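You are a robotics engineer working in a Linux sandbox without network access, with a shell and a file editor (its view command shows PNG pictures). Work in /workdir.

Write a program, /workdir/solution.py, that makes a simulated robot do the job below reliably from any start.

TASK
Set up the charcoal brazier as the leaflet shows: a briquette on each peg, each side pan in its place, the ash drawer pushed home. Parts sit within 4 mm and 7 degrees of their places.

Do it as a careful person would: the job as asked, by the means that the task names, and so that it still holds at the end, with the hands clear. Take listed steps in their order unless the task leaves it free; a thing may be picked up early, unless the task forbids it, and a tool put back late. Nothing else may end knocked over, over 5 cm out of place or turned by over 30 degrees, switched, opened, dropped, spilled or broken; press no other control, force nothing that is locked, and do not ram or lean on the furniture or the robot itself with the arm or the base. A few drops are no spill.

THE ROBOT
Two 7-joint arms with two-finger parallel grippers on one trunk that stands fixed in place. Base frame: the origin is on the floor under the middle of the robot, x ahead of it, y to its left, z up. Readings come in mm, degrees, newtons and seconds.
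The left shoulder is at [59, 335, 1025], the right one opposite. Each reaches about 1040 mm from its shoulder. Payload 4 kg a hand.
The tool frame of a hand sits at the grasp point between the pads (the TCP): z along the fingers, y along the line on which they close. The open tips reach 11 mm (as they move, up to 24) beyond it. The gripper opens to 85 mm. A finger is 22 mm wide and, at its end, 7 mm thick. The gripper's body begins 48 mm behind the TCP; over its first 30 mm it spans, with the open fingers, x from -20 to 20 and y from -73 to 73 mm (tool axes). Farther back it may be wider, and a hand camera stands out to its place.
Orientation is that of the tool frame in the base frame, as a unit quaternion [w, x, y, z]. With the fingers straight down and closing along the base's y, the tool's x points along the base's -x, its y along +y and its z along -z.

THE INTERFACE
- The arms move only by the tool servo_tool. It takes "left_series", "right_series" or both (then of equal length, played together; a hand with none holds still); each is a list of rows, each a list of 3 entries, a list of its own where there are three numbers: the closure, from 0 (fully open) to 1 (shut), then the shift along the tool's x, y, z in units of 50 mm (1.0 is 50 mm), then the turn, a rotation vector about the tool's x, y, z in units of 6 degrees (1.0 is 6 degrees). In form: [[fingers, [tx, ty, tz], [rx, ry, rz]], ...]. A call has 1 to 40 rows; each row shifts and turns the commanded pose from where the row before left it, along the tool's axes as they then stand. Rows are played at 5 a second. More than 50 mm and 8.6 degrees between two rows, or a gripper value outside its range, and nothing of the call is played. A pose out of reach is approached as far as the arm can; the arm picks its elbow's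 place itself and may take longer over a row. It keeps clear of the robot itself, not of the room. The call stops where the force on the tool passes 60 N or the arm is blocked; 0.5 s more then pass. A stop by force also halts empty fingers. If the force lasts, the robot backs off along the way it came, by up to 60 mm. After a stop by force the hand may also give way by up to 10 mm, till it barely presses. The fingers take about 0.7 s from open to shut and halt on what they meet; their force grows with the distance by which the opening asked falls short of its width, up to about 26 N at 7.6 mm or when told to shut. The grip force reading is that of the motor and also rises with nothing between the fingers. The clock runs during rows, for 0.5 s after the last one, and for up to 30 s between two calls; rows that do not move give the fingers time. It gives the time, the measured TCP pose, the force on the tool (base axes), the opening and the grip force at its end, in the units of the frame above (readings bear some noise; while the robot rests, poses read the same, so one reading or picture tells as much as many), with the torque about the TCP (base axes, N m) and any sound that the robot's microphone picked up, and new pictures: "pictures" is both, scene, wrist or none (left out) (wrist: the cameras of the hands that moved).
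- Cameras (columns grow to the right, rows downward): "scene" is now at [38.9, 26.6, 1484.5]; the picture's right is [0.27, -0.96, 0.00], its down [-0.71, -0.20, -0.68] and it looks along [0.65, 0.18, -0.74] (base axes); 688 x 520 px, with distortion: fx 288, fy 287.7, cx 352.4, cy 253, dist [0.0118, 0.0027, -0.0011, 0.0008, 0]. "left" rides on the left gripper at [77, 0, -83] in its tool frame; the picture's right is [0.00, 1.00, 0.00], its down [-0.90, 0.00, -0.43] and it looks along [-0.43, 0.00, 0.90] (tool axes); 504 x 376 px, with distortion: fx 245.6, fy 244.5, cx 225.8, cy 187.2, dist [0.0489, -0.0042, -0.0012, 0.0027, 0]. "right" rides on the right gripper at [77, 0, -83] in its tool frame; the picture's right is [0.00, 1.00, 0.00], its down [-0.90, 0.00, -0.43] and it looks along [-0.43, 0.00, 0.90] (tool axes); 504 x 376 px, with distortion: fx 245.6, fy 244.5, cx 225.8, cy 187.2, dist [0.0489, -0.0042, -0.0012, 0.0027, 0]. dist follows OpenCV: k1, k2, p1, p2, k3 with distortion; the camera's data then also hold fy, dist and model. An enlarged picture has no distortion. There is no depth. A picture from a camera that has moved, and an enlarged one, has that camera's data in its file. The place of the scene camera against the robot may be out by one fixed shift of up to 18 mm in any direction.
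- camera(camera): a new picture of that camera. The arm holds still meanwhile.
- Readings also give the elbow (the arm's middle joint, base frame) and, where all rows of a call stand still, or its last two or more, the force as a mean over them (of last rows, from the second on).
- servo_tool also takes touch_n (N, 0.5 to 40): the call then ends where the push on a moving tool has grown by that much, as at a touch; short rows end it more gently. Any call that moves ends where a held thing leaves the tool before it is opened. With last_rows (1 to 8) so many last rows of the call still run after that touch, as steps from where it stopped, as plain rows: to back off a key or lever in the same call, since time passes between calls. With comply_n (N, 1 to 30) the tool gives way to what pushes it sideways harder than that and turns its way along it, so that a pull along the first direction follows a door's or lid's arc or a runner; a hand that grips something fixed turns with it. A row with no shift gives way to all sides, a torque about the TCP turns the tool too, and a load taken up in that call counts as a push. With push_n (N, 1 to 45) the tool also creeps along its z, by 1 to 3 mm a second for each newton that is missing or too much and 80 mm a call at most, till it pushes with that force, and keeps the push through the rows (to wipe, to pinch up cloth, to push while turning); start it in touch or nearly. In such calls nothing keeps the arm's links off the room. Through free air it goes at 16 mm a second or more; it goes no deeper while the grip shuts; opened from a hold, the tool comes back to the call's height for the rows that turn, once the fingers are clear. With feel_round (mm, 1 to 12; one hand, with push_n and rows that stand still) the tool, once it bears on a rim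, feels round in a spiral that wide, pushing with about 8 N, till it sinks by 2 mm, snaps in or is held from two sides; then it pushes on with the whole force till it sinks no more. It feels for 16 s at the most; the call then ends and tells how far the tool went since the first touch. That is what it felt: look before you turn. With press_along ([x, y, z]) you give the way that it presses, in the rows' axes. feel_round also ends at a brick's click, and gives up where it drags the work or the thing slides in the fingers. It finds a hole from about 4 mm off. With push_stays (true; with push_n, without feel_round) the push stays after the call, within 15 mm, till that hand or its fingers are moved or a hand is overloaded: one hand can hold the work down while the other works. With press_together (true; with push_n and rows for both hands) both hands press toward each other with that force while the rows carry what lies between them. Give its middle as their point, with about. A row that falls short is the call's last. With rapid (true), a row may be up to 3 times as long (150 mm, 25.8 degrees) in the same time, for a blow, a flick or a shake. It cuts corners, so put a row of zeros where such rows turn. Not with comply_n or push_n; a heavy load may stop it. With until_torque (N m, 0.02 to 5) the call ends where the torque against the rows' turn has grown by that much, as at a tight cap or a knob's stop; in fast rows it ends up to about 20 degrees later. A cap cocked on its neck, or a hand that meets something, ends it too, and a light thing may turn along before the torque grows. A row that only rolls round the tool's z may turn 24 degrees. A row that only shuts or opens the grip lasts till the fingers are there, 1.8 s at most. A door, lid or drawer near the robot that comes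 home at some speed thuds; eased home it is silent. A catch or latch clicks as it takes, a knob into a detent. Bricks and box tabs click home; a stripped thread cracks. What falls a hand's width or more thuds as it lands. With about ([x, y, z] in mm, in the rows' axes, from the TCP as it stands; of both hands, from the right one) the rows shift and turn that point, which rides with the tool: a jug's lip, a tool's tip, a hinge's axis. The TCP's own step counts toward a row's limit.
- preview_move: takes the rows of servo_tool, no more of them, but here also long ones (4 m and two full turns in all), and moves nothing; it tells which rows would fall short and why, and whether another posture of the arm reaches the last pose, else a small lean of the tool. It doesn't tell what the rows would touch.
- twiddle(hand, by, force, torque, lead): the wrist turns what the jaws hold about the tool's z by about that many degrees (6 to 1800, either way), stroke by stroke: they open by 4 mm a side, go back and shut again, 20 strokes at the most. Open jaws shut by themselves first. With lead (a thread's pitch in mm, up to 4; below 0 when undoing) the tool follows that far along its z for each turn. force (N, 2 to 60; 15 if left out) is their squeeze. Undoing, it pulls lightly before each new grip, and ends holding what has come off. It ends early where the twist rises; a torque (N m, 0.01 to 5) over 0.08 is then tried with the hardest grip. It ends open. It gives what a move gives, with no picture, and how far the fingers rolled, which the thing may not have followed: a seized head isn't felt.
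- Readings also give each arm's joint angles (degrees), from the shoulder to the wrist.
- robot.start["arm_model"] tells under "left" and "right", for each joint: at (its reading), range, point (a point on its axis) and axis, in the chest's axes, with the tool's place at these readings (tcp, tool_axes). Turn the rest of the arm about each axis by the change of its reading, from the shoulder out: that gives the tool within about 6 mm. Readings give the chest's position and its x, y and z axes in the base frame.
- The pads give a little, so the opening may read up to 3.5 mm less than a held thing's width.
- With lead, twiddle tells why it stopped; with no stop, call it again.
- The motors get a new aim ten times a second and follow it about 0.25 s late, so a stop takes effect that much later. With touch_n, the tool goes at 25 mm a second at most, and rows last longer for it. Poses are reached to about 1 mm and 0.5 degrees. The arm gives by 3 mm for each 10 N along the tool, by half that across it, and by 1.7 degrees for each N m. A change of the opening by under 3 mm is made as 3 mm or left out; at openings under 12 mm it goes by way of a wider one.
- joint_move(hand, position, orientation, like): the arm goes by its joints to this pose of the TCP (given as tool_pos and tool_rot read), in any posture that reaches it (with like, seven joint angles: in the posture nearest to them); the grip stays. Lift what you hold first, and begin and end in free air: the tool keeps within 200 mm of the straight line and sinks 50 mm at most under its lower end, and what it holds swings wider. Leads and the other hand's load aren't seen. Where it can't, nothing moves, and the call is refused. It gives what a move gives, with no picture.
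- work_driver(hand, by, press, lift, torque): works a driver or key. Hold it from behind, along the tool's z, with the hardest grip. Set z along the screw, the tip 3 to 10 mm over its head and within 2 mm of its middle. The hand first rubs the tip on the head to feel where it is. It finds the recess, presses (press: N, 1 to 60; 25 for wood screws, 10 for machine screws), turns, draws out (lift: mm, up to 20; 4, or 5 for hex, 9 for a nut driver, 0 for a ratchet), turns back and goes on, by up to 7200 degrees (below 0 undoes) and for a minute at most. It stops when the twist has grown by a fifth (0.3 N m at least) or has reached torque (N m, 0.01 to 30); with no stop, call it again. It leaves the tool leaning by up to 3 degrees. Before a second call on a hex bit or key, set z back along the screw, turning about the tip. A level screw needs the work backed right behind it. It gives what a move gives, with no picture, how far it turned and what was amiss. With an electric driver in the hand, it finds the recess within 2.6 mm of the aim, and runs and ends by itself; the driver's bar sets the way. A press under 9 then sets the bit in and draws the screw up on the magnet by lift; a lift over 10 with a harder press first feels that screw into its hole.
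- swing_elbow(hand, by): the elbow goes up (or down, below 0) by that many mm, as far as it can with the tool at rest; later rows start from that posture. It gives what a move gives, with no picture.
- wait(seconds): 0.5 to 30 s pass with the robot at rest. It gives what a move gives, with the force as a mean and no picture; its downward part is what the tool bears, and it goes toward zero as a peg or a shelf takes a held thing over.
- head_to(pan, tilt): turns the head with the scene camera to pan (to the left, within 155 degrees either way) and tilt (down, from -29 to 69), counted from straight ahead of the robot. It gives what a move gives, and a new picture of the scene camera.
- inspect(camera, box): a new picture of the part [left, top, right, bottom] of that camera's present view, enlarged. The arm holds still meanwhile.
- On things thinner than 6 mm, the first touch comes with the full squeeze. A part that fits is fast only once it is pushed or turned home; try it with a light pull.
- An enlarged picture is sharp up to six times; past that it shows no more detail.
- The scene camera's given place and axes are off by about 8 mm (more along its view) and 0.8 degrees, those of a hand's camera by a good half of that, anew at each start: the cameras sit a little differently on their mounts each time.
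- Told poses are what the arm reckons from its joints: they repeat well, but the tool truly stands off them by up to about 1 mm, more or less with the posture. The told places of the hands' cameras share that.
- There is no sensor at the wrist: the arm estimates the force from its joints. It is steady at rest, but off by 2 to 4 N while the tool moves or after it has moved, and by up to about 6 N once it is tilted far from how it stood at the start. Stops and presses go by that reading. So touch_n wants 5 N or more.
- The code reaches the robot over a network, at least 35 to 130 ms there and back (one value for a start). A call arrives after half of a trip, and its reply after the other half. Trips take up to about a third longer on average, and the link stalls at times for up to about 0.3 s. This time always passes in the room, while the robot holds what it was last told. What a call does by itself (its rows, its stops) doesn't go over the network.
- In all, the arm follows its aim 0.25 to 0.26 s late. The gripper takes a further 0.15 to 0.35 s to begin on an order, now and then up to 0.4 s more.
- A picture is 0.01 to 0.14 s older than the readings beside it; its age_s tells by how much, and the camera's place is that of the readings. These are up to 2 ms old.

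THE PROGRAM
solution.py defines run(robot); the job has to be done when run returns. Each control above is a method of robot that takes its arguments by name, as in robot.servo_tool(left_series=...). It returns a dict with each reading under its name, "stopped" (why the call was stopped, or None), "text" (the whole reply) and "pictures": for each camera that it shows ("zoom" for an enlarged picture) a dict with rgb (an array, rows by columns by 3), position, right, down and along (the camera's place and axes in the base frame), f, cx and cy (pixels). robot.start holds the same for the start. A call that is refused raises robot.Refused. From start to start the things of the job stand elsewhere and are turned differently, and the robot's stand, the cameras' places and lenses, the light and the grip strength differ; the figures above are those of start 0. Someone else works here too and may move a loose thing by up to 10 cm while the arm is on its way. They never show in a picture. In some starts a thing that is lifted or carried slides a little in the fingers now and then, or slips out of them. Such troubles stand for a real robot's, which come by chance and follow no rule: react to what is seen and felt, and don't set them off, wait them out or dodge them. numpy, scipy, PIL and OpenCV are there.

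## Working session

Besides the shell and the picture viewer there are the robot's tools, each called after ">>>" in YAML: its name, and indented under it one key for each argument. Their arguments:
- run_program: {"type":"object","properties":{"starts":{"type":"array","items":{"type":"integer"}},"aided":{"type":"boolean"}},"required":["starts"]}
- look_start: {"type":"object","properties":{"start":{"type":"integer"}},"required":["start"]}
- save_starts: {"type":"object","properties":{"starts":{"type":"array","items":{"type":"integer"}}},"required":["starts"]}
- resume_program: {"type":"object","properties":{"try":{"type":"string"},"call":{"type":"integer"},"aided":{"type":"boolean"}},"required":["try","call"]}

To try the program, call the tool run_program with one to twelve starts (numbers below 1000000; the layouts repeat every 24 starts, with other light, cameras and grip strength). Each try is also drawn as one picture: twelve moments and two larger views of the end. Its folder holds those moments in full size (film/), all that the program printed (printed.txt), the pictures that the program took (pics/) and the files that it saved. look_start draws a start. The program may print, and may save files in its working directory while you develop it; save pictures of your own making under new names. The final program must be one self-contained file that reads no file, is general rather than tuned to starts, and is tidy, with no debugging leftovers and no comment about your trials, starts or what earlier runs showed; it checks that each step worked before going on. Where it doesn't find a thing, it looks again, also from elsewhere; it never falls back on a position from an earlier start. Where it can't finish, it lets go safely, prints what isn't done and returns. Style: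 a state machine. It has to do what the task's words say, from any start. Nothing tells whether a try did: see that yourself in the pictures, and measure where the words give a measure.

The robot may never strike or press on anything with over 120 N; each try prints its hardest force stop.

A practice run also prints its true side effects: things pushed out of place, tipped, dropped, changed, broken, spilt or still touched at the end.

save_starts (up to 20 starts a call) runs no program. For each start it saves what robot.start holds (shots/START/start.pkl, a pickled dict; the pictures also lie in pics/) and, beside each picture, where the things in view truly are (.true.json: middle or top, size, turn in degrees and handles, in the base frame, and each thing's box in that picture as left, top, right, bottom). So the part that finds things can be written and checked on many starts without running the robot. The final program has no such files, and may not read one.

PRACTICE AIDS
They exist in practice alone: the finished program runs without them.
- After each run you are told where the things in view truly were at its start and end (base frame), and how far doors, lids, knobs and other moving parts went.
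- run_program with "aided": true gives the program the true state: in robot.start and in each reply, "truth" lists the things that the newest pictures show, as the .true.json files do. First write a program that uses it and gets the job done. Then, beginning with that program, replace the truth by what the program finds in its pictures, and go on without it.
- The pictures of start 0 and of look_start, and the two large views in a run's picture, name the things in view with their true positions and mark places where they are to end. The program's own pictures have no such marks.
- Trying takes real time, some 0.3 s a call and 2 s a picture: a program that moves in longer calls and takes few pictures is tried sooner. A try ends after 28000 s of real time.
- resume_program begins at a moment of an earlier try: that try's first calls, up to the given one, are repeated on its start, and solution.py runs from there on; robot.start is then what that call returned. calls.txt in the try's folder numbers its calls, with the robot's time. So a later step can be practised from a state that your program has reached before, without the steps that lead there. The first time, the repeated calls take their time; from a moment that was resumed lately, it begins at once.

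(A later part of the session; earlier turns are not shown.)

```bash
cd /workdir && cat src/1_geometry.py src/2_parts.py
```

```text
"""Set up the charcoal brazier as its leaflet shows.

The leaflet's order is: fire grate, six briquettes, kimchi and corn pans, chilli and garlic pans,
grill plate, ash drawer. Each part is found with the hand cameras by fitting its shape to the
pictures, carried to its seat (by way of the table where one grip cannot do it) and checked there.

Lengths are in mm and angles in degrees. A pose is a 4 x 4 matrix, in the base frame unless said
otherwise; most helpers also take stacks of poses.
"""
from collections import namedtuple
from functools import lru_cache
from itertools import product

import cv2
import numpy as np
from numpy.linalg import inv, norm
from scipy.spatial.transform import Rotation


# ------------------------------------------------------------------------------------------ poses

def unit(v):
    return v / np.maximum(norm(v, axis=-1, keepdims=True), 1e-9)


def dot(a, b):
    return (a * b).sum(-1)


def pose(shift=(0, 0, 0), turn=(0, 0, 0)):
    """The pose of a shift and a rotation vector."""
    shift, turn = np.broadcast_arrays(np.asarray(shift, float), np.asarray(turn, float))
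    T = np.zeros(shift.shape[:-1] + (4, 4))
    rotation = Rotation.from_rotvec(np.radians(turn.reshape(-1, 3)))
    T[..., :3, :3] = rotation.as_matrix().reshape(T[..., :3, :3].shape)
    T[..., :3, 3] = shift
    T[..., 3, 3] = 1
    return T


X, Y, Z = np.eye(3)
FINGERS_DOWN = pose(turn=180 * X)


def spin(angle):
    return pose(turn=np.multiply.outer(angle, Z))


def raised(T, height):
    return pose(np.multiply.outer(height, Z)) @ T


def backed(tool, distance):
    """The tool drawn back along its fingers."""
    return tool @ pose(np.multiply.outer(distance, -Z))


def apply(T, points):
    return points @ np.swapaxes(T[..., :3, :3], -1, -2) + (T[:3, 3] if T.ndim == 2 else T[..., None, :3, 3])


def rotvec(T):
    return Rotation.from_matrix(T[..., :3, :3]).as_rotvec(degrees=True)


def between(A, B):
    """Shift and rotation vector that lead from A to B, in A's axes."""
    step = inv(A) @ B
    return np.r_[step[:3, 3], rotvec(step)]


def angle_of(a, b):
    return np.degrees(np.arccos(np.clip(dot(unit(a), unit(b)), -1, 1)))


def bearing(v):
    return np.degrees(np.arctan2(v[..., 1], v[..., 0]))


def swing(a, b):
    """The rotation vector of the shortest turn from direction a to direction b."""
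    return unit(np.cross(a, b)) * angle_of(a, b)


def arc(radius, z=0.0, start=0, end=360, count=12):
    a = np.radians(np.linspace(start, end, count, endpoint=end - start < 360))
    return np.c_[radius * np.cos(a), radius * np.sin(a), np.full(count, z)]


def lattice(*axes):
    return np.array(list(product(*axes)), float)


# ------------------------------------------------------------------------------------------- hand

OPEN = 85.0
LENS = np.array([77.0, 0.0, -83.0])
LENS_AXIS = unit(np.array([-0.43, 0.0, 0.90]))


def fingertip(gap):
    """How far the tips reach beyond the TCP at this opening."""
    return np.sqrt(57.5 ** 2 - (gap / 2 - 5.7) ** 2) - 33


@lru_cache(maxsize=None)
def hand_balls(gap):
    """The hand as balls (x, y, z, radius) in the tool frame."""
    pad, tip = gap / 2, fingertip(gap)
    joints = np.array([[pad + 7.5, tip - 44.5], [pad + 25.5, tip - 51], [62, -63 - gap * 0.28], [13, -77]])
    finger = [lattice((-11, 0, 11), (pad, pad + 7), [tip], [0]),
              lattice((-7.5, 0, 7.5), [pad + 3.5], tip - np.arange(3.5, 18, 4.5), [3.7]),
              lattice((-5, 5), [pad + 6], tip - np.arange(22, 42, 6), [6.3])]
    for a, b, sides, count in ((0, 1, (-6, 6), 3), (1, 2, (-3, 3), 5), (0, 3, (-12, 0, 12), 6)):
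        finger += [lattice(sides, [y], [z], [8.5]) for y, z in np.linspace(joints[a], joints[b], count)]
    finger = np.vstack(finger)
    body = [lattice([0], (-22, 0, 22), [-84], [24]), lattice([0], [0], (-115, -140, -170), [41]),
            lattice([0], [0], (-205, -240, -275, -310), [50]), lattice([58], (-28, 0, 28), [-168], [27]),
            [[79, 0, -104, 26], [-38, 0, -106, 30]]]
    return np.vstack([finger, finger * [1, -1, 1, 1]] + body)


def grip_at(point, heading, tilt, width, past):
    """The tool with its pads on a point and its tips `past` beyond it.

    The camera stands toward the heading, and the fingers lean that way by the tilt.
    """
    return pose(point) @ spin(heading) @ pose(turn=-tilt * Y) @ FINGERS_DOWN @ pose((past - fingertip(width)) * Z)


# ----------------------------------------------------------------------------------------- solids

def polygon_distance(corners, points):
    """Signed distance of plane points from a polygon."""
    side = np.roll(corners, -1, 0) - corners
    x, y = points[:, :1] - corners[:, 0], points[:, 1:] - corners[:, 1]
    t = np.clip((x * side[:, 0] + y * side[:, 1]) / dot(side, side), 0, 1)
    distance = np.hypot(x - t * side[:, 0], y - t * side[:, 1]).min(1)
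    crossing = ((y < 0) != (y < side[:, 1])) & ((x * side[:, 1] < y * side[:, 0]) == (side[:, 1] > 0))
    return np.where(crossing.sum(1) % 2, -distance, distance)


def intersected(a, b):
    return np.where((a > 0) & (b > 0), np.hypot(a, b), np.maximum(a, b))


class Turned:
    """A profile of (radius, z) corners swept round z, by `half` degrees either way from x."""

    def __init__(self, profile, steps, at=np.eye(4), half=180):
        self.profile, self.at, self.half = np.array(profile, float), at, half
        m, rings = len(profile), steps + (half < 180)
        self.vertices = apply(at, np.stack([arc(r, z, -half, half, rings) for r, z in profile], 1).reshape(-1, 3))
        self.faces = [[i * m + j, (i + 1) % rings * m + j, (i + 1) % rings * m + (j + 1) % m, i * m + (j + 1) % m]
                      for i in range(steps) for j in range(m)]
        if half < 180:
            self.faces += [list(range(m)), list(range(rings * m - 1, steps * m - 1, -1))]

    def distance(self, points):
        p = apply(inv(self.at), points)
        r = np.hypot(p[:, 0], p[:, 1])
        distance = polygon_distance(self.profile, np.c_[r, p[:, 2]])
        if self.half < 180:
            return intersected(distance, r * np.sin(np.radians(np.minimum(abs(bearing(p)) - self.half, 90))))
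        return distance


class Extruded:
    """A convex outline drawn up from one height to another."""

    def __init__(self, outline, low, high, at=np.eye(4)):
        self.outline, self.low, self.high, self.at = np.array(outline, float), low, high, at
        n = len(outline)
        self.vertices = apply(at, np.array([[x, y, z] for z in (low, high) for x, y in outline], float))
        self.faces = [[i, (i + 1) % n, n + (i + 1) % n, n + i] for i in range(n)]
        self.faces += [list(range(n - 1, -1, -1)), list(range(n, 2 * n))]

    def distance(self, points):
        p = apply(inv(self.at), points)
        return intersected(polygon_distance(self.outline, p[:, :2]),
                           np.maximum(self.low - p[:, 2], p[:, 2] - self.high))


def block(x0, x1, y0, y1, z0, z1, at=np.eye(4)):
    return Extruded([(x0, y0), (x1, y0), (x1, y1), (x0, y1)], z0, z1, at)


class Shape:
    """A rigid thing: its solids, the edges that a camera can see, and the ways to grip it.

    `lines` are marks on its surface, as (from, to, surface normal). `period` is the turn about z
    after which it looks the same. `grips` are (tool pose, width between the pads, cost).
    """

    SPREAD = 12  # the jaws open this much wider than what they take

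    def __init__(self, solids, spacing, period=360, lines=(), grips=()):
        self.solids, self.period = solids, period
        self.vertices = np.vstack([solid.vertices for solid in solids])
        self.centre = (self.vertices.min(0) + self.vertices.max(0)) / 2
        self.radius = norm(self.vertices - self.centre, axis=1).max()
        self.triangles = np.array([solid.vertices[[face[0], face[i], face[i + 1]]] for solid in solids
                                   for face in solid.faces for i in range(1, len(face) - 1)])
        edges = [edge for solid in solids for edge in self.edges(solid)]
        edges += [(a, b, normal, normal, True) for a, b, normal in lines]
        samples = [np.r_[a + t * (b - a), unit(b - a), left, right, sharp] for a, b, left, right, sharp in edges
                   for count in [max(1, round(norm(b - a) / spacing))] for t in (np.arange(count) + 0.5) / count]
        self.points, self.tangents, self.left, self.right, sharp = np.split(np.array(samples), [3, 6, 9, 12], 1)
        self.sharp = sharp[:, 0] > 0
        sparse = np.unique(np.floor(self.points / 14), axis=0, return_index=True)[1]
        self.skin = np.c_[self.points[sparse], np.zeros(len(sparse))]
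        self.grips = Grips(*map(np.array, zip(*[grip for grip in grips if self.admits(*grip[:2])]))) if grips else None

    @staticmethod
    def edges(solid):
        """A solid's edges as (from, to, normals of the two faces, whether it is a crease)."""
        normals = {}
        for face in solid.faces:
            corners = solid.vertices[face]
            normal = unit(np.cross(corners, np.roll(corners, -1, 0)).sum(0).round(6))
            for pair in zip(face, face[1:] + face[:1]):
                normals.setdefault(tuple(sorted(pair)), []).append(normal)
        for pair, (left, right) in normals.items():
            a, b = solid.vertices[list(pair)]
            if norm(b - a) > 0.5 and min(norm(left), norm(right)) > 0.5 and left @ right < 0.9999:
                yield a, b, left, right, left @ right < 0.8

    def distance(self, points, within):
        """Distance of points (in the shape's frame) from it; infinite where it is well over `within`."""
        distance = np.full(len(points), np.inf)
        for solid in self.solids:
            outside = np.maximum(solid.vertices.min(0) - points, points - solid.vertices.max(0)).max(1)
            near = np.flatnonzero(outside < within)
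            if len(near):
                distance[near] = np.minimum(distance[near], solid.distance(points[near]))
        return distance

    def admits(self, tool, width):
        """Whether the open hand gets to this grip without touching the shape."""
        balls = hand_balls(round(width + self.SPREAD))
        points = apply(backed(tool, [0, 12, 24]), balls[:, :3]).reshape(-1, 3)
        radii = np.tile(balls[:, 3], 3)
        return (self.distance(points, radii + 3) - radii).min() > 1.5


Grips = namedtuple("Grips", "tools widths costs")


# ------------------------------------------------------------------------------------------ parts

def lean_cost(tilt):
    """Upright fingers are best, and a camera over the hand is better than one under it."""
    return (tilt / 45) ** 2 * (1 if tilt > 0 else 1.6)


def edgewise(frames, width, past):
    """Grips on the top and the bottom of an overturned part; the fingers come in from each frame's +x."""
    return [(frame @ pose(turn=90 * Y) @ grip_at((0, 0, 0), side, tilt, width, past), width, 2 + lean_cost(abs(tilt)))
            for frame in frames for side in (90, 270) for tilt in (-30, 0, 30)]


def from_below(frames, width):
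    """Grips on the sides of a part that lies on its back, with the fingers along each frame's +x or -x."""
    return [(frame @ FINGERS_DOWN @ grip_at((0, 0, 0), side, tilt, width, 8), width, 2)
            for frame in frames for side in (0, 180) for tilt in (56, 63, 70, 76)]


def brazier_shape():
    """The ash drawer's slot opens toward -x."""
    trough = Turned([(82, 78), (131.4, 78), (131.4, 105.8), (127.7, 105.8), (127.7, 84), (82, 84)], 72)
    bowl = Turned([(42, 50), (82, 50), (82, 108), (76, 108), (76, 64), (64.5, 64), (61, 60), (61, 56), (42, 56)], 60)
    dividers = [block(82, 127.7, -1, 1, 84, 97, spin(angle)) for angle in (45, 135, 225, 315)]
    housing = [block(-116, 75, -60, 60, 4, 12), block(-116, 75, -60, -45, 12, 50), block(-116, 75, 45, 60, 12, 50),
               block(-116, -60, -45, 45, 44, 50)]
    return Shape([trough, bowl] + dividers + housing, 4)


def grate_shape():
    disc = Turned([(0, 0), (58.5, 0), (59.9, 1.5), (59.9, 8), (0, 8)], 60)
    post = Turned([(0, 8), (6.9, 8), (6.9, 42.8), (5.7, 44), (0, 44)], 20)
    pegs = [Turned([(0, 8), (3.6, 8), (3.6, 16), (1.7, 20), (0, 20)], 12, pose(foot)) for foot in arc(41, count=6)]
    ribs = [(*apply(spin(angle), lattice((22, 52), [side], [8.3])), Z)
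            for angle in range(30, 360, 60) for side in (-1.5, 1.5)]
    grips = [(grip_at((0, 0, 32), heading, tilt, 14, 11), 14, lean_cost(tilt))
             for heading in range(0, 360, 15) for tilt in (0, 10, 20, 30, 40, 50, 60)]
    grips += edgewise(spin(np.arange(0, 360, 20)) @ pose((53, 0, 4)), 8, 6)
    return Shape([disc, post] + pegs, 2.5, 60, ribs, grips)


def plate_shape():
    dome = [(81, 10), (52, 19.5), (27, 24.8), (10, 26.5)]
    body = Turned([(0, 0), (72, 0), (72, 6), (81, 6)] + dome + [(0, 26.5)], 60)
    knob = Turned([(0, 26.5), (9.8, 26.5), (9.8, 47.2), (8, 49), (0, 49)], 20)
    slots = [(*apply(spin(angle), np.array([[a, side, za], [b, side, zb]])), Z) for angle in range(0, 360, 15)
             for side in (-0.9, 0.9) for a, za, b, zb in ((28, 25, 52, 20), (52, 20, 70, 14.2))]
    grips = [(grip_at((0, 0, 39 + tilt / 25), heading, tilt, 20, 9), 20, lean_cost(tilt))
             for heading in range(0, 360, 15) for tilt in (0, 15, 30, 42, 54, 62, 69, 75)]
    grips += edgewise(spin(np.arange(0, 360, 20)) @ pose((68, 0, 8)), 16, 7)
    return Shape([body, knob], 4, 15, slots, grips)


def briquette_shape():
    """Upright, with flats toward +x and -x.

    Grips aside of the middle let the fingers in between two neighbours, low ones stand a lying
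    briquette up, and those on its ends get it out of a narrow place.
    """
    bore = [(a, b, normal) for z, normal in ((36, Z), (0, -Z)) for rim in [arc(5.3, z, count=18)]
            for a, b in zip(rim, np.roll(rim, 1, 0))]
    flats, corners = range(30, 360, 60), range(0, 360, 60)
    grips = [(spin(heading) @ grip_at((aside, 0, 25 - abs(tilt) / 20), 0, tilt, 32, 9), 32,
              lean_cost(tilt) + abs(aside) / 12) for heading in flats for aside in (-9, 0, 9)
             for tilt in (-40, -30, -20, -10, 0, 6, 12, 20, 30, 40, 50, 60, 68)]
    grips += [(grip_at((0, 0, 20), heading, tilt, width, 5), width, lean_cost(tilt) + width / 5 - 4.5)
              for headings, width in ((flats, 32), (corners, 37)) for heading in headings for tilt in range(-70, 71, 10)]
    grips += [(pose(18 * Z) @ spin(heading) @ pose(turn=side * X) @ grip_at((0, 0, 0), 0, 0, 36, 3), 36, 5)
              for heading in range(0, 360, 15) for side in (-90, 90)]
    return Shape([Extruded(arc(18.4, 0, 30, 390, 6)[:, :2], 0, 36)], 2, 60, bore, grips)


PAN_CENTRE = pose(-93.4 * X)


def pan_shape():
    """A quarter ring that bulges toward +x; the pads take its two curved walls."""
    body = Turned([(87.3, 0), (122.3, 0), (125.2, 6), (124.4, 34), (85.2, 34), (84.4, 6)], 36, PAN_CENTRE, 43)
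    grips = [(PAN_CENTRE @ spin(along) @ grip_at((104.8, 0, 42 - depth - 8), heading, tilt, 42, 0), 42,
              lean_cost(tilt) * 1.5 + (along / 35) ** 2 + cost)
             for along in (-32, -24, -12, 0, 12, 24, 32) for heading in (90, 270)
             for tilt in (-30, -20, -10, 0, 10, 20, 28, 36, 45, 55) for depth, cost in ((15, 0), (11, 0.6))]
    middles = PAN_CENTRE @ spin(np.array([-32, -16, 0, 16, 32])) @ pose((104.8, 0, 17.5))
    grips += edgewise([*middles, *middles @ spin(180)], 35, 0) + from_below(middles[::4] @ spin(90), 42)
    return Shape([body], 3, grips=grips)


def drawer_shape():
    """The handle is toward -x. It is taken by the handle, or pinched by a wall."""
    wall = [(-64, -42), (96.5, -42), (97, -40), (-64, -40)]
    corner = [(96.5, -42), (104, -37.5), (102, -36.5), (97, -40)]
    outlines = [wall, corner] + [[(x, -y) for x, y in reversed(outline)] for outline in (wall, corner)]
    solids = [Extruded(outline, 0, 28) for outline in outlines]
    solids += [block(102, 104, -37.5, 37.5, 0, 28), block(-65, 103, -41, 41, 1, 2), block(-68, -64, -48, 48, 0, 35),
               block(-104, -68, -7.5, 7.5, 8.5, 27.5)]
    tilts = (-50, -40, -30, -20, -10, 0, 8, 15, 20, 25, 30, 35, 42, 50, 60)
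    holds = [((-87, 0, 19), 0, 16, 0), ((-95, 0, 19), 0, 16, 0.5), ((103, 0, 20), 90, 2, 2)]
    holds += [((x, y, 20), 0, 2, 1) for x in (-46, -30, -12, 10) for y in (-41, 41)]
    holds += [((-66, y, 27), 90, 6, 2) for y in (-25, 25)]
    grips = [(grip_at(point, heading + side, tilt, width, 10 - abs(tilt) / 15), width, lean_cost(tilt) / 2 + cost)
             for point, heading, width, cost in holds for side in (0, 180) for tilt in tilts]
    handle = pose((-87, 0, 18))
    grips += edgewise(handle @ spin(np.array([-90, 90])), 19, 6) + from_below([handle], 16)
    return Shape(solids, 4, grips=grips)


def leaflet_shape():
    """A stand that leans back toward +x from the foot of its face."""
    return Shape([Extruded([(0, 0), (190, 0), (97, 265)], -210, 210, pose(turn=90 * X))], 10)


def drawer_pushes():
    """Tool poses, in the drawer's frame, with an edge of the shut fingertips at the handle's end."""
    pushes = [(pose((-104, 0, 18), roll * X) @ grip_at((0, 0, 0), side, tilt * sign, 0, 0) @ pose(-11 * sign * X), 0,
               (roll / 60) ** 2 + ((tilt - 35) / 40) ** 2)
              for roll in (-70, -60, -50, -35, -20, 0, 20, 35, 50, 60, 70) for tilt in (0, 5, 10, 15, 20, 30, 40, 50)
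              for side, sign in ((0, 1), (180, -1))]
    pushes += [(grip_at((-111, 0, 17), side * heading, tilt, 0, 6), 0, 0.5 + (tilt / 70) ** 2)
               for side in (1, -1) for heading in (75, 90) for tilt in (30, 45, 55, 65, 72)]
    return Grips(*map(np.array, zip(*pushes)))


BRAZIER, GRATE, PLATE, BRIQUETTE = brazier_shape(), grate_shape(), plate_shape(), briquette_shape()
PAN, DRAWER, LEAFLET, PUSHES = pan_shape(), drawer_shape(), leaflet_shape(), drawer_pushes()
END_OVER_END = pose(36 * Z, 180 * X)  # a briquette is the same either way up
ON_ITS_SIDE = pose((-18, 0, 16), 90 * Y)
# The turns that take a part from upright to the other ways in which it can lie on a table.
OVERTURNED = {GRATE: [147 * X], PLATE: [151 * X], PAN: [180 * X, 90 * Y, -90 * Y], DRAWER: [180 * X, 90 * X, -90 * X]}

# Seats in the brazier's frame, but a briquette's in the grate's.
GRATE_SEAT = pose(56 * Z)
PEG_SEATS = spin(np.arange(0, 360, 60)) @ pose((41, 0, 8), 30 * Z)
PAN_SEATS = {food: spin(angle) @ pose(84 * Z) @ inv(PAN_CENTRE)
             for food, angle in (("kimchi", 0), ("corn", -90), ("chilli", 180), ("garlic", 90))}
PLATE_SEAT = pose(102 * Z)
DRAWER_SEAT = pose((-53, 0, 12))
DRAWER_FRONT = np.array([-88.0, 0, 20])  # amid what shows of the drawer when it is home
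DRAWER_TRAVEL = 168
DRAWER_HELD = 132  # no farther out than this, the slot holds the drawer up
BOARD = 8  # thickness of the boards that the parts may lie on


class Thing:
    """Something on the table; its pose is None while it is not known."""

    def __init__(self, name, shape, seat=None, colour=None):
        self.name, self.shape, self.seat, self.colour = name, shape, seat, colour
        self.pose = None
        self.seated = False
        self.setbacks = 0

    @property
    def centre(self):
        return apply(self.pose, self.shape.centre)

    @property
    def foot(self):
        return apply(self.pose, self.shape.vertices)[:, 2].min()


def clearance(balls, poses, things, floor):
    """How far balls, given in the frame of each of the poses, keep from the things and the floor."""
    stack, room = poses.reshape(-1, 4, 4), []
    for batch in np.array_split(stack, len(stack) * len(balls) // 40000 + 1):
        points, radii = apply(batch, balls[:, :3]).reshape(-1, 3), np.tile(balls[:, 3], len(batch))
        distance = points[:, 2] - floor
        for thing in things:
            offset = points - thing.centre
            near = np.flatnonzero(np.einsum("ij,ij->i", offset, offset) < (thing.shape.radius + radii + 25) ** 2)
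            if len(near):
                local = apply(inv(thing.pose), points[near])
                distance[near] = np.minimum(distance[near], thing.shape.distance(local, radii[near] + 25))
        room.append((distance - radii).reshape(-1, len(balls)).min(1))
    return np.concatenate(room).reshape(poses.shape[:-2])
```

```bash
cd /workdir && cat src/3_vision.py
```

```text
# ----------------------------------------------------------------------------------------- vision

# Colours are ranges of log brightness, log red/green and log green/blue, counted from the table's wood.
COLOURS = {
    "wood": ((-0.6, 0.3), (-0.06, 0.08), (-0.1, 0.1)),
    "board": ((-0.2, 0.6), (-0.36, -0.22), (-0.55, -0.33)),
    "white": ((0.2, 1.2), (-0.4, -0.18), (-0.55, -0.22)),
    "garlic": ((-0.1, 1.2), (-0.4, -0.15), (-0.55, -0.18)),
    "steel": ((-0.7, 1.0), (-0.42, -0.18), (-0.65, -0.35)),
    "dark": ((-3.0, -0.45), (-0.42, -0.12), (-0.65, -0.3)),
    "charcoal": ((-3.0, -0.45), (-0.45, -0.28), (-0.7, -0.48)),
    "rust": ((-1.8, 0.3), (0.1, 0.7), (-0.1, 0.7)),
    "brass": ((-1.0, 0.4), (-0.2, 0.12), (0.22, 1.2)),
    "yellow": ((-0.3, 0.6), (-0.32, -0.08), (0.12, 1.3)),
    "red": ((-0.9, 0.2), (0.33, 1.2), (-0.2, 0.7)),
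    "green": ((-1.2, 0.1), (-1.2, -0.5), (0.1, 1.2)),
}
COLOUR_SLACK = np.array([0.15, 0.06, 0.08], np.float32)
FAINT = 0.035  # the log contrast per pixel of an edge that is just visible

# Seen from above, a shape has its colour at the core points, not at those around, and edges at its rim's height.
Look = namedtuple("Look", "core around rim")
LOOKS = {
    BRAZIER: Look(np.vstack([arc(r, 106, count=24) for r in (95, 120)]),
                  np.vstack([arc(r, 106, count=24) for r in (70, 150)]), 106),
    GRATE: Look(np.vstack([arc(r, 8, count=r // 3) for r in (15, 35, 52)]), arc(72, 8, count=24), 8),
    PLATE: Look(np.vstack([arc(r, 10, count=r // 3) for r in (25, 50, 72)]), arc(95, 10, count=24), 10),
    BRIQUETTE: Look(np.vstack([arc(r, 20, count=r) for r in (4, 11)]), arc(30, 20, count=18), 36),
    PAN: Look(apply(PAN_CENTRE, np.vstack([arc(r, 34, -39, 39, 14) for r in (93, 105, 117)])),
              apply(PAN_CENTRE, np.vstack([arc(r, 34, -50, 50, 14) for r in (75, 135)]
                                          + [arc(r, 34, -50, 50, 2) for r in (90, 100, 110, 120)])), 34),
    DRAWER: Look(lattice(range(-50, 100, 20), (-30, 0, 30), [28]), lattice((-110, 125), (-30, 30), [28]), 28),
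    LEAFLET: Look(lattice((15, 60), range(-190, 191, 38), [0]), lattice((-15, -50), range(-190, 191, 38), [0]), 0),
}


def signs_of(shape, colour):
    """What to look for in overhead maps: (layer, weight, points[, edge directions])."""
    core, around, height = LOOKS[shape]
    rim = shape.sharp & (abs(shape.points[:, 2] - height) < 2.5) & (abs(shape.tangents[:, 2]) < 0.1)
    share = {DRAWER: 0.25, BRIQUETTE: 1, LEAFLET: 1}.get(shape, 0.7)
    signs = [(colour, share, core), (colour, -share * (0 if shape is DRAWER else 0.8), around)]
    if shape is DRAWER:
        signs += [("dark", 0.2, lattice((-95, -86, -77), (-3, 3), [28]))]
    if shape is LEAFLET:
        signs = [(name, weight / 2, points) for name, weight, points in signs]
        signs += [(colour, 0.5, lattice((45, 65), range(-190, 191, 38), [150]))]
    return signs + [("edges", 1.5 * (1 - share), shape.points[rim], shape.tangents[rim])] * (share < 1)


def blurred(image, sigma):
    return cv2.GaussianBlur(image, (0, 0), sigma)


def edge_field(image):
    """For each pixel a vector at twice the angle of its edge's normal, of length 1 at a clear edge."""
    gx, gy = (cv2.Sobel(image, cv2.CV_32F, *order, scale=1 / 8) for order in ((1, 0), (0, 1)))
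    xx, yy = dot(gx, gx), dot(gy, gy)
    return np.dstack([xx - yy, 2 * dot(gx, gy)]) / (xx + yy + FAINT ** 2)[..., None]


def lumpiness(image):
    """From 0 on smooth surfaces and along straight edges to 1 where there is contrast in all directions."""
    gx, gy = (cv2.Sobel(blurred(image, 0.7), cv2.CV_32F, *order, scale=1 / 8) for order in ((1, 0), (0, 1)))
    xx, yy, xy = (blurred(values, 2) for values in (gx * gx, gy * gy, gx * gy))
    return np.clip(((xx + yy) / 2 - np.hypot((xx - yy) / 2, xy)) / 0.011 ** 2 - 0.2, 0, 1)


def edge_code(tangents):
    """What the edge field reads on a clear edge that runs along these plane directions."""
    x, y = np.moveaxis(unit(tangents), -1, 0)
    return np.stack([y * y - x * x, -2 * x * y], -1)


def hidden(eye, points, triangles):
    """Which points lie behind one of the triangles, seen from the eye."""
    a, b, c = np.moveaxis(triangles - eye, 1, 0)
    volume = dot(a, np.cross(b, c))
    a, b, c, volume = (values[volume < -1e-6] for values in (a, b, c, volume))
    u, v, w = (unit(points - eye) @ np.cross(p, q).T for p, q in ((a, b), (b, c), (c, a)))
    distance = norm(points - eye, axis=1, keepdims=True) - 0.8
    return ((u < 0) & (v < 0) & (w < 0) & (volume > (u + v + w) * distance)).any(1)


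class Camera:
    """How a camera truly sits against its told pose, and how it renders the table's wood."""

    def __init__(self, name):
        self.name = name
        self.mount, self.doubt = np.eye(4), 12
        self.wood = np.array([4.6, 0.46, 0.65], np.float32)

    def balance(self, views):
        tones = np.vstack([view.tones[::3, ::3].reshape(-1, 3) for view in views])
        for width in (1.5, 1, 0.7, 0.5):
            near = (abs(tones - self.wood) < width * np.array([0.4, 0.08, 0.1])).all(1)
            if near.sum() > 100:
                self.wood = np.median(tones[near], 0)


class View:
    """A picture, freed of distortion, with the camera that took it."""

    def __init__(self, picture, camera, tool=None, gap=OPEN):
        self.camera = camera
        self.told = pose(picture["position"])
        self.told[:3, :3] = Rotation.from_matrix(np.c_[picture["right"], picture["down"], picture["along"]]).as_matrix()
        self.lens = np.array([[picture["f"], 0, picture["cx"]], [0, picture.get("fy", picture["f"]), picture["cy"]], Z])
        self.size = picture["rgb"].shape[1::-1]
        source = cv2.initUndistortRectifyMap(self.lens, np.array(picture.get("dist", np.zeros(5)), float), None,
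                                             self.lens, self.size, cv2.CV_32FC1)
        self.rgb = rgb = cv2.remap(blurred(picture["rgb"].astype(np.float32), 0.6), *source, cv2.INTER_LINEAR)
        self.image = np.log(rgb + 10)
        red, green, blue = cv2.split(np.log(rgb + 4))
        self.tones = np.dstack([(red + green + blue) / 3, red - green, green - blue])
        self.clear = cv2.remap(np.ones(rgb.shape[:2], np.float32), *source, cv2.INTER_LINEAR).astype(np.uint8)
        self.clear = cv2.erode(self.clear, np.ones((5, 5)), borderValue=0)
        if tool is not None:
            balls = hand_balls(round(gap))
            for centre, radius in zip(apply(inv(self.pose) @ tool, balls[:, :3]), balls[:, 3] + camera.doubt):
                if centre[2] > radius + 10:
                    middle = tuple(int(value) for value in self.pixels(centre).round())
                    cv2.circle(self.clear, middle, int(self.lens[0, 0] * radius / centre[2]), 0, -1)
        self.layers = {}

    @property
    def pose(self):
        return self.told @ self.camera.mount

    def pixels(self, points):
        """Where points in the camera's frame lie in the picture."""
        return points[..., :2] / np.maximum(points[..., 2:], 1) * self.lens.diagonal()[:2] + self.lens[:2, 2]

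    def read(self, layer, pixels):
        """A layer's values at the pixels, and whether these are in clear view."""
        u, v = np.moveaxis(np.clip(pixels + 0.5, 0, np.subtract(self.size, 1)).astype(int), -1, 0)
        return layer[v, u], self.clear[v, u]

    def colour(self, name):
        """How well each pixel has this colour, from 0 to 1."""
        if name not in self.layers:
            low, high = np.transpose(COLOURS[name]).astype(np.float32) + self.camera.wood
            excess = np.maximum(np.maximum(low - self.tones, self.tones - high), 0) / COLOUR_SLACK
            self.layers[name] = np.exp(-dot(excess, excess))
            if name == "garlic":  # it has the colour of the boards, but is chopped
                self.layers[name] *= lumpiness(self.tones[..., 0])
        return self.layers[name]

    def edges(self, sigma):
        if sigma not in self.layers:
            self.layers[sigma] = blurred(edge_field(self.image) * self.clear[..., None], sigma)
        return self.layers[sigma]

    def outline(self, shape, poses, samples):
        """Pixels and picture directions of a shape's edge samples, and which of them the shape shows."""
        local = inv(self.pose) @ poses
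        points = apply(local, shape.points[samples])
        tangents = shape.tangents[samples] @ np.swapaxes(local[..., :3, :3], -1, -2)
        along = tangents[..., :2] - tangents[..., 2:] * points[..., :2] / np.maximum(points[..., 2:], 1)
        sight = inv(local)[..., None, :3, 3] - shape.points[samples]
        left, right = dot(sight, shape.left[samples]) > 0, dot(sight, shape.right[samples]) > 0
        return self.pixels(points), along, (left != right) | (left & shape.sharp[samples])

    def unblocked(self, points, things):
        """Which of the points none of the things covers."""
        eye, centre, free = self.pose[:3, 3], points.mean(0), np.ones(len(points), bool)
        radius = norm(points - centre, axis=1).max()
        for thing in things:
            share = np.clip((thing.centre - eye) @ (centre - eye) / norm(centre - eye) ** 2, 0, 1)
            if norm(eye + share * (centre - eye) - thing.centre) < thing.shape.radius + radius:
                free &= ~hidden(eye, points, apply(thing.pose, thing.shape.triangles))
        return free

    def unhidden(self, shape, at, things, samples):
        """Those of a shape's samples that neither it nor one of the things covers."""
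        if not len(samples):
            return samples
        points = apply(at, shape.points[samples])
        behind = hidden(self.pose[:3, 3], points, apply(at, shape.triangles)) & self.outline(shape, at, samples)[2]
        return samples[self.unblocked(points, things) & ~behind]

    def match(self, shape, at, things, reach):
        """The picture's edges next to a shape's visible samples: samples, pixels, normals and strengths."""
        pixels, _, shown = self.outline(shape, at, slice(None))
        samples = np.flatnonzero(shown & (self.read(self.clear, pixels)[1] > 0))
        samples = self.unhidden(shape, at, things, samples[::len(samples) // 700 + 1])
        if not len(samples):
            return samples, np.zeros((0, 2)), np.zeros((0, 2)), np.zeros(0)
        pixels, along, _ = self.outline(shape, at, samples)
        along = unit(along)
        normals = along @ [[0, 1], [-1, 0]]
        steps = np.arange(-reach - 1, reach + 1.1, 0.5)
        lines = [pixels[:, None] + side * along[:, None] + steps[:, None] * normals[:, None] for side in (-1.5, 0, 1.5)]
        profile = sum(cv2.remap(self.rgb, line.astype(np.float32), None, cv2.INTER_LINEAR,
                                borderMode=cv2.BORDER_REPLICATE) for line in lines) / 3
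        slope = norm(profile[:, 2:] - profile[:, :-2], axis=2)
        before, here, after, steps = slope[:, :-2], slope[:, 1:-1], slope[:, 2:], steps[2:-2]
        contrast = (here >= before) * (here > after) * here / (profile[:, 2:-2].mean(2) + 10)
        best = (np.minimum(contrast, 0.25) ** 0.7 * np.exp(-1.4 * (steps / reach) ** 2)).argmax(1)
        before, here, after, contrast = (values[np.arange(len(best)), best] for values in (before, here, after, contrast))
        offsets = steps[best] + (contrast > 0) * 0.25 * (before - after) / np.minimum(before - 2 * here + after, -1e-6)
        strengths = contrast ** 2 / (contrast ** 2 + FAINT ** 2)
        return samples, pixels + offsets[:, None] * normals, normals, strengths


# A fit's quality is the share of its edges that the pictures bear out; `seen` is the share in view.
Fit = namedtuple("Fit", "pose quality seen")
CONVINCING = 0.48  # the least quality that is believed
SURE = 0.58  # a quality that clutter does not reach by chance


def adjust(shape, views, place, spread, things=(), reaches=(4, 2.5, 2, 1.5)):
    """Parameters, each within about its spread of zero, that put a shape's edges on those of the pictures.

    `place(x, view)` is the shape's pose for the parameters x, as that view's camera has to see it.
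    """
    x, nudges = np.zeros(len(spread)), np.vstack([np.zeros(len(spread)), np.eye(len(spread)) * 0.01])
    for reach in reaches:
        matches = [view.match(shape, place(x, view), things, reach) for view in views]
        strengths = np.concatenate([match[3] for match in matches])
        weights = strengths * 120 / max(len(strengths) / len(views), 60)
        for _ in range(3):
            misses = np.concatenate([
                dot(view.pixels(apply(inv(view.pose) @ place(x + nudges, view), shape.points[samples])) - found, normals)
                for view, (samples, found, normals, _) in zip(views, matches)], 1)
            slopes = (misses[1:] - misses[0]) / 0.01
            pull = slopes * weights / (1 + (misses[0] / max(reach / 5, 0.4)) ** 2) / len(spread) * 6 / 4
            x = x - np.linalg.solve(pull @ slopes.T + np.diag(spread ** -2.0), pull @ misses[0] + x / spread ** 2)
    close = (strengths / (1 + (misses[0] / 0.8) ** 4)).sum() / (len(strengths) + 8)
    found, possible = sum(agreement(shape, place(x, view), view, match[0], 0.6) for view, match in zip(views, matches))
    quality = np.sqrt(close * max(found, 0) / (possible + 8))
    shown = sum(view.outline(shape, place(x, view), slice(None))[2].sum() for view in views)
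    return x, quality, len(strengths) / min(shown, 700 * len(views))


def moved(start, pivot, x):
    """A pose shifted by x[:3] and turned by x[3:], both about and along the pivot's axes."""
    return pivot @ pose(x[..., :3], x[..., 3:6]) @ inv(pivot) @ start


def fit(shape, start, views, spread, things=(), pivot=None, reaches=(4, 2.5, 2, 1.5)):
    pivot = pose(apply(start, shape.centre)) if pivot is None else pivot
    x, quality, seen = adjust(shape, views, lambda x, _: moved(start, pivot, x), np.array(spread, float), things, reaches)
    return Fit(moved(start, pivot, x), quality, seen)


def agreement(shape, poses, view, samples, sigma):
    """How much of the shape's edges the view shows at each of the poses, and how much it could show."""
    pixels, along, shown = view.outline(shape, poses, samples)
    field, clear = view.read(view.edges(sigma), pixels)
    weights = np.minimum(norm(along, axis=-1), 1) * shown * clear
    return np.array([(dot(field, edge_code(along)) * weights).sum(-1), weights.sum(-1)])


def hunt(shape, starts, views, spread, things=(), pivot=None, colour=None, caution=0):
    """The pose, within about the spread of one of the starts, that agrees best with the views.

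    With caution, a pose has to agree the better the farther it is from the first start.
    """
    random = np.random.default_rng(0)
    pivot = pose(apply(starts[0], shape.centre)) if pivot is None else pivot
    some = random.permutation(len(shape.points))[:900]
    if shape is BRIQUETTE:
        samples = [some[:220]] * len(views)
    else:
        samples = [view.unhidden(shape, starts[0], things, some[view.outline(shape, starts[0], some)[2]])[:220]
< truncated lines 269-276 >
...res = found / (possible + 0.15 * possible.max() + 1)
        if colour:
            cores = apply(poses, LOOKS[shape].core)
            values, clear = np.concatenate([view.read(view.colour(colour), view.pixels(apply(inv(view.pose), cores)))
                                            for view in views], -1)
            scores += 0.3 * (values * clear).sum(-1) / (clear.sum(-1) + 1)
        if caution:
            steps = inv(pivot) @ poses @ inv(starts[0]) @ pivot
            scores -= caution * norm(np.c_[steps[:, :3, 3], rotvec(steps)] / spread, axis=1) ** 2
        poses = poses[np.argsort(-scores)[:int(40 * scale) + 3]]
    return poses[0]


def track(shape, start, views, spread, things, pivot=None):
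    """The fit of a shape that is likely to be at the start, or within about the spread of it."""
    spread = np.array(spread, float)
    near = hunt(shape, start[None], views, spread, things, pivot, caution=0.01)
    return fit(shape, near, views, spread / 2, things, pivot, reaches=(2.5, 2, 1.5))


class Overhead:
    """Level maps of a square, in colours and edges, merged from several views."""

    def __init__(self, views, centre, half, cell, brazier=None):
        self.views, self.cell, self.count = views, cell, 2 * round(half / cell)
        self.corner = np.asarray(centre[:2]) - self.count * cell / 2
        self.brazier, self.maps = brazier, {}

    def points(self, height):
        steps = np.arange(self.count, dtype=np.float32) * self.cell
        return np.dstack(np.broadcast_arrays(steps + self.corner[0], steps[:, None] + self.corner[1], height))

    def warp(self, view, layer, height):
        plane = np.c_[np.eye(4)[:, :2] * self.cell, np.r_[self.corner, height, 1]]
        return cv2.warpPerspective(layer, view.lens @ inv(view.pose)[:3] @ plane, (self.count, self.count),
                                   flags=cv2.INTER_LINEAR | cv2.WARP_INVERSE_MAP)

    def weight(self, view, height):
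        """Near and steep views count most, but not where the brazier's trough is in their way."""
        eye = view.pose[:3, 3]
        sight = self.points(height) - eye
        clear = self.warp(view, view.clear.astype(np.float32), height) * (sight @ view.pose[:3, 2] > 0)
        if self.brazier is not None and height < self.brazier[2, 3] + 60:
            for rim in apply(self.brazier, np.outer((78, 106), Z)):
                clear *= norm(eye + sight * (rim[2] - eye[2]) / sight[..., 2:] - rim, axis=-1) > 131
        return (clear * (1000 * sight[..., 2] / dot(sight, sight)) ** 4).astype(np.float32)[..., None]

    def layer(self, name, height):
        """The map of a colour or of the edges at a height; zero where no view shows it."""
        if (name, height) not in self.maps:
            if height not in self.maps:
                weights = [self.weight(view, height) for view in self.views]
                self.maps[height] = weights / (sum(weights) + 1e-3)
            if name == "edges":
                layers = [edge_field(self.warp(view, view.image, height)) for view in self.views]
            else:
                layers = [self.warp(view, view.colour(name), height)[..., None] for view in self.views]
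            merged = blurred(sum(w * layer for w, layer in zip(self.maps[height], layers)), 1)
            self.maps[name, height] = np.atleast_3d(merged)
        return self.maps[name, height]

    def peaks(self, signs, turns, level):
        """Level poses at which the signs are borne out, with their scores, the best first."""
        best, best_turn = np.full((self.count, self.count), -1.0), np.zeros((self.count, self.count))
        for turn in turns:
            score = 0
            for name, weight, points, *tangents in signs:
                cells = (apply(spin(turn), points)[:, :2] / self.cell).round().astype(int)
                size = abs(cells).max()
                values = edge_code(apply(spin(turn), tangents[0])[:, :2]) if tangents else np.ones((len(points), 1))
                kernel = np.zeros((2 * size + 1, 2 * size + 1, values.shape[1]), np.float32)
                np.add.at(kernel, (cells[:, 1] + size, cells[:, 0] + size), values * weight / len(points))
                layer = self.layer(name, round(level + points[0, 2]))
                score = score + sum(cv2.filter2D(layer[..., k], -1, kernel[..., k], borderType=cv2.BORDER_CONSTANT)
                                    for k in range(values.shape[1]))
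            best_turn[score > best] = turn
            best = np.maximum(best, score)
        size = 2 * round(12 / self.cell) + 1
        top = (best == cv2.dilate(best, np.ones((size, size)))) & (best > 0.3)
        order = np.argsort(-best[top])
        return list(zip(best[top][order], pose(self.points(level)[top][order]) @ spin(best_turn[top][order])))

    def overturned(self, shape, level):
        """Poses in which a shape's edges are borne out as it lies on its side or its back, with their scores."""
        found = []
        for turn in OVERTURNED.get(shape, ()):
            lying = pose(turn=turn) @ pose(-shape.centre)
            lying = raised(lying, -apply(lying, shape.vertices)[:, 2].min())
            samples = np.flatnonzero(shape.sharp & (np.maximum(shape.left @ lying[2, :3], shape.right @ lying[2, :3]) > 0.5))
            samples = samples[~hidden(2000 * Z, apply(lying, shape.points[samples]), apply(lying, shape.triangles))]
            points, tangents = apply(lying, shape.points[samples]), shape.tangents[samples] @ lying[:3, :3].T
            points[:, 2] = (points[:, 2] / 8).round() * 8
            signs = [("edges", 1.8 * band.mean(), points[band], tangents[band])
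                     for band in points[:, 2] == np.unique(points[:, 2])[:, None]]
            found += [(score, at @ lying) for score, at in self.peaks(signs, np.arange(0, 360, 6), level)[:20]]
        return found

    def tumbled(self, shape, colour, table):
        """Poses, at any lean, in which a shape fills a patch of its colour, with their scores."""
        space = np.dstack([self.layer(colour, round(table + height)) for height in range(0, 200, 8)]).swapaxes(0, 1)
        origin, cells = np.r_[self.corner, table], np.array([self.cell, self.cell, 8])
        core, around, _ = LOOKS[shape]
        random, patch = np.random.default_rng(0), origin + np.argwhere(space > 0.6) * cells
        if not len(patch):
            return []

        def filled(poses, points):
            index = np.clip((apply(poses, points) - origin) / cells + 0.5, 0, np.subtract(space.shape, 1)).astype(int)
            return space[tuple(np.moveaxis(index, -1, 0))].mean(-1)

        def rate(poses):
            sunk = np.maximum(table - apply(poses, core)[..., 2].min(-1), 0) / 30
            return filled(poses, core) - 0.8 * filled(poses, around) - sunk - (tilt_of(poses) > 90)

        poses = pose(random.choice(patch, 12000), random.normal(size=(12000, 3)) * [35, 35, 0])
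        poses = poses @ spin(random.uniform(0, 360, 12000)) @ pose(-random.choice(core, 12000))
        poses = poses[np.argsort(-rate(poses))[:200]]
        for scale in np.geomspace(15, 2, 14):
            steps = random.normal(size=(12, len(poses), 6)) * scale * (np.arange(12) > 0)[:, None, None]
            tried = moved(poses, poses @ pose(core.mean(0)), steps)
            poses = tried[rate(tried).argmax(0), np.arange(len(poses))]
        found = []
        for score, at in sorted(zip(rate(poses), poses), key=lambda peak: -peak[0]):
            if all(norm(at[:3, 3] - other[:3, 3]) > 30 for _, other in found):
                found.append((score, at))
        return found[:4]


def clearest(views, point, things, count):
    """The views that show a point from nearest, with neither the hand nor the things in the way."""
    def merit(view):
        ring = point + arc(20, count=6)
        local = apply(inv(view.pose), ring)
        clear = view.read(view.clear, view.pixels(local))[1] * (0.3 + view.unblocked(ring, things))
        return clear.mean() ** 2 * (local[0, 2] > 0) / norm(local[0])
    return [view for view in sorted(views, key=merit, reverse=True)[:count] if merit(view) > 0]


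def tilt_of(T):
    return angle_of(T[..., :3, 2], Z)


def levelled(T, about):
    """The pose turned upright about one of its points."""
    return moved(T, pose(apply(T, about)), np.r_[0, 0, 0, swing(T[:3, 2], Z)])


def stances(shape, guess):
    """Sets of poses to begin a hunt from: at the guess, leaning there, and for a briquette also lying."""
    centre = apply(guess, shape.centre)
    turns = spin(np.arange(0, shape.period, 4) if shape.period < 360 else [0])
    if shape is LEAFLET:
        return [guess[None]]
    leans = pose(turn=np.vstack([arc(8, count=6), arc(16, count=10), arc(27, count=14)]))
    middle = guess if tilt_of(guess) > 30 and shape is not BRIQUETTE else levelled(guess, shape.centre)
    leaning = ((pose(centre) @ leans @ pose(-centre) @ middle)[:, None] @ turns[::2]).reshape(-1, 4, 4)
    feet = [apply(T, shape.skin[:, :3])[..., 2].min(-1) for T in (guess, leaning)]
    sets = [guess @ turns, raised(leaning, feet[0] - feet[1])]
    for lean in (45, 66, 90) if shape is BRIQUETTE else ():
        lying = (spin(np.arange(0, 360, 15)) @ pose(turn=lean * Y))[:, None] @ spin(np.array([0, 20, 40]))
        sets.append(pose(centre) @ lying.reshape(-1, 4, 4) @ pose(-shape.centre))
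    return sets


def tint(pan, at, views, things):
    """The share of a pan's top that has the colour of its food, and of its bottom that of steel, as far as seen."""
    coloured, shown = 1, 1
    for view, (colour, face) in product(views, ((pan.colour, at), ("steel", at @ pose(34 * Z, 180 * X)))):
        core = apply(face, LOOKS[PAN].core)
        if angle_of(view.pose[:3, 3] - core.mean(0), face[:3, 2]) < 75:
            values, clear = view.read(view.colour(colour), view.pixels(apply(inv(view.pose), core)))
            clear = clear * view.unblocked(core, things)
            coloured, shown = coloured + values @ clear, shown + clear.sum()
    return coloured / shown


def pin_down(thing, guess, views, things):
    """The fit of a thing that stands within a few mm of the guess, level or leaning."""
    shape = thing.shape
    lean = 1 if shape is LEAFLET else 4
    spread = np.array([4, 4, lean, lean, lean, 400 / max(shape.radius, 100)])
    hunted = [hunt(shape, starts, views, spread, things, colour=thing.colour) for starts in stances(shape, guess)]
    fits = [fit(shape, start, views, spread, things) for start in [guess] + hunted]
    best = fits[np.argmax([found.quality + 0.02 * (found is fits[0]) for found in fits])]
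    if tilt_of(best.pose) < 12:
        upright = levelled(best.pose, shape.centre)
        level = fit(shape, upright, views, (2, 2, lean, 0.01, 0.01, 3), things, reaches=(3, 2, 1.5))
        best = level if shape is LEAFLET or level.quality > best.quality - 0.02 else best
    if shape is PAN:  # the empty trough has much the same edges
        return best._replace(quality=best.quality * min(tint(thing, best.pose, views, things) / 0.45, 1))
    return best


def facing(views, brazier):
    """The brazier's pose, turned so that its dividers and its slot are where the views show them."""
    points = BRAZIER.points
    dividers = np.flatnonzero((points[:, 2] > 96) & (abs(dot(BRAZIER.tangents, unit(points * [1, 1, 0]))) > 0.9))
    turned = brazier @ spin(np.arange(90))
    turned = turned[sum(agreement(BRAZIER, turned, view, dividers, 1)[0] for view in views).argmax()]
    mouth = np.flatnonzero((points[:, 2] < 51) & (points[:, 0] < -85))
    return max(turned @ spin(np.arange(0, 360, 90)), key=lambda T: sum(
        agreement(BRAZIER, T, view, view.unhidden(BRAZIER, T, (), mouth), 1)[0] for view in views))


def calibrate(views, brazier, spread):
    """Find how the views' cameras sit, and return the fit of the brazier that they all show."""
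    cameras = list(dict.fromkeys(view.camera for view in views))

    def mounts(x, camera):
        part = x[..., 6 * cameras.index(camera) + 6:]
        return camera.mount @ pose(part[..., :3], part[..., 3:6])

    def place(x, view):
        return view.pose @ inv(view.told @ mounts(x, view.camera)) @ moved(brazier, brazier, x)

    spreads = np.array([10, 10, spread, 0.01, 0.01, 3] + [6, 6, 9, 0.6, 0.6, 0.6] * len(cameras))
    x, quality, seen = adjust(BRAZIER, views, place, spreads, reaches=(12, 9, 6, 4, 3, 2, 2, 1.5))
    if quality > CONVINCING:
        for camera in cameras:
            camera.mount, camera.doubt = mounts(x, camera), 3
    return Fit(moved(brazier, brazier, x), quality, seen)


class Ground:
    """Where the table top is bare wood or bare board, as gathered from all views."""

    HALF, CELL = 800, 5

    def __init__(self, centre):
        self.centre, self.table = centre[:2], centre[2]
        self.votes, self.top = 0, None

    def note(self, views):
        self.grid = Overhead(views, self.centre, self.HALF, self.CELL)
        self.votes += np.dstack([self.grid.layer("wood", self.table), self.grid.layer("board", self.table + BOARD)])

    def find_edge(self):
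        """Mark the cells of the table top: the hull of the wood that hangs together with that next to the brazier."""
        wood = cv2.morphologyEx((self.votes[..., 0] > 0.6).astype(np.uint8), cv2.MORPH_OPEN, np.ones((3, 3)))
        labels = cv2.connectedComponents(wood | (self.votes[..., 1] > 0.6))[1]
        near = norm(self.grid.points(0)[..., :2] - self.centre, axis=-1) < 220
        wood &= np.isin(labels, labels[near & (wood > 0)])
        self.top = np.zeros_like(wood)
        if wood.any():
            cv2.fillConvexPoly(self.top, cv2.convexHull(cv2.findNonZero(wood)), 1)

    def at(self, layer, points):
        u, v = np.moveaxis(np.clip((points[..., :2] - self.grid.corner) / self.CELL + 0.5, 0, len(layer) - 1), -1, 0)
        return layer[v.astype(int), u.astype(int)]

    def inland(self, points):
        """How far the points are from the table's edge."""
        return self.at(cv2.distanceTransform(self.top, cv2.DIST_L2, 3), points) * self.CELL

    def spots(self, shape, others):
        """Poses in which a shape stands on one level, clear of the others and of the table's edge."""
        inner, spots = cv2.erode(self.top, np.ones((7, 7))), []
        sole = shape.skin[shape.skin[:, 2] < 15, :3]
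        for kind, height in enumerate((self.table, self.table + BOARD)):
            bare = (self.votes[..., kind] > 0.5) & (self.votes[..., kind] > 3 * self.votes[..., 1 - kind])
            bare = cv2.erode(cv2.morphologyEx(bare * inner, cv2.MORPH_CLOSE, np.ones((3, 3))), np.ones((5, 5)))
            places = self.grid.points(height)[::5, ::5][bare[::5, ::5] > 0]
            poses = (pose(places)[:, None] @ spin(np.arange(0, shape.period, 15))).reshape(-1, 4, 4)
            spots.append(poses[self.at(bare, apply(poses, sole)).all(1)])
        spots = np.random.default_rng(0).permutation(np.concatenate(spots))[:2500]
        return spots[clearance(shape.skin, spots, others, -np.inf) > 20]
```

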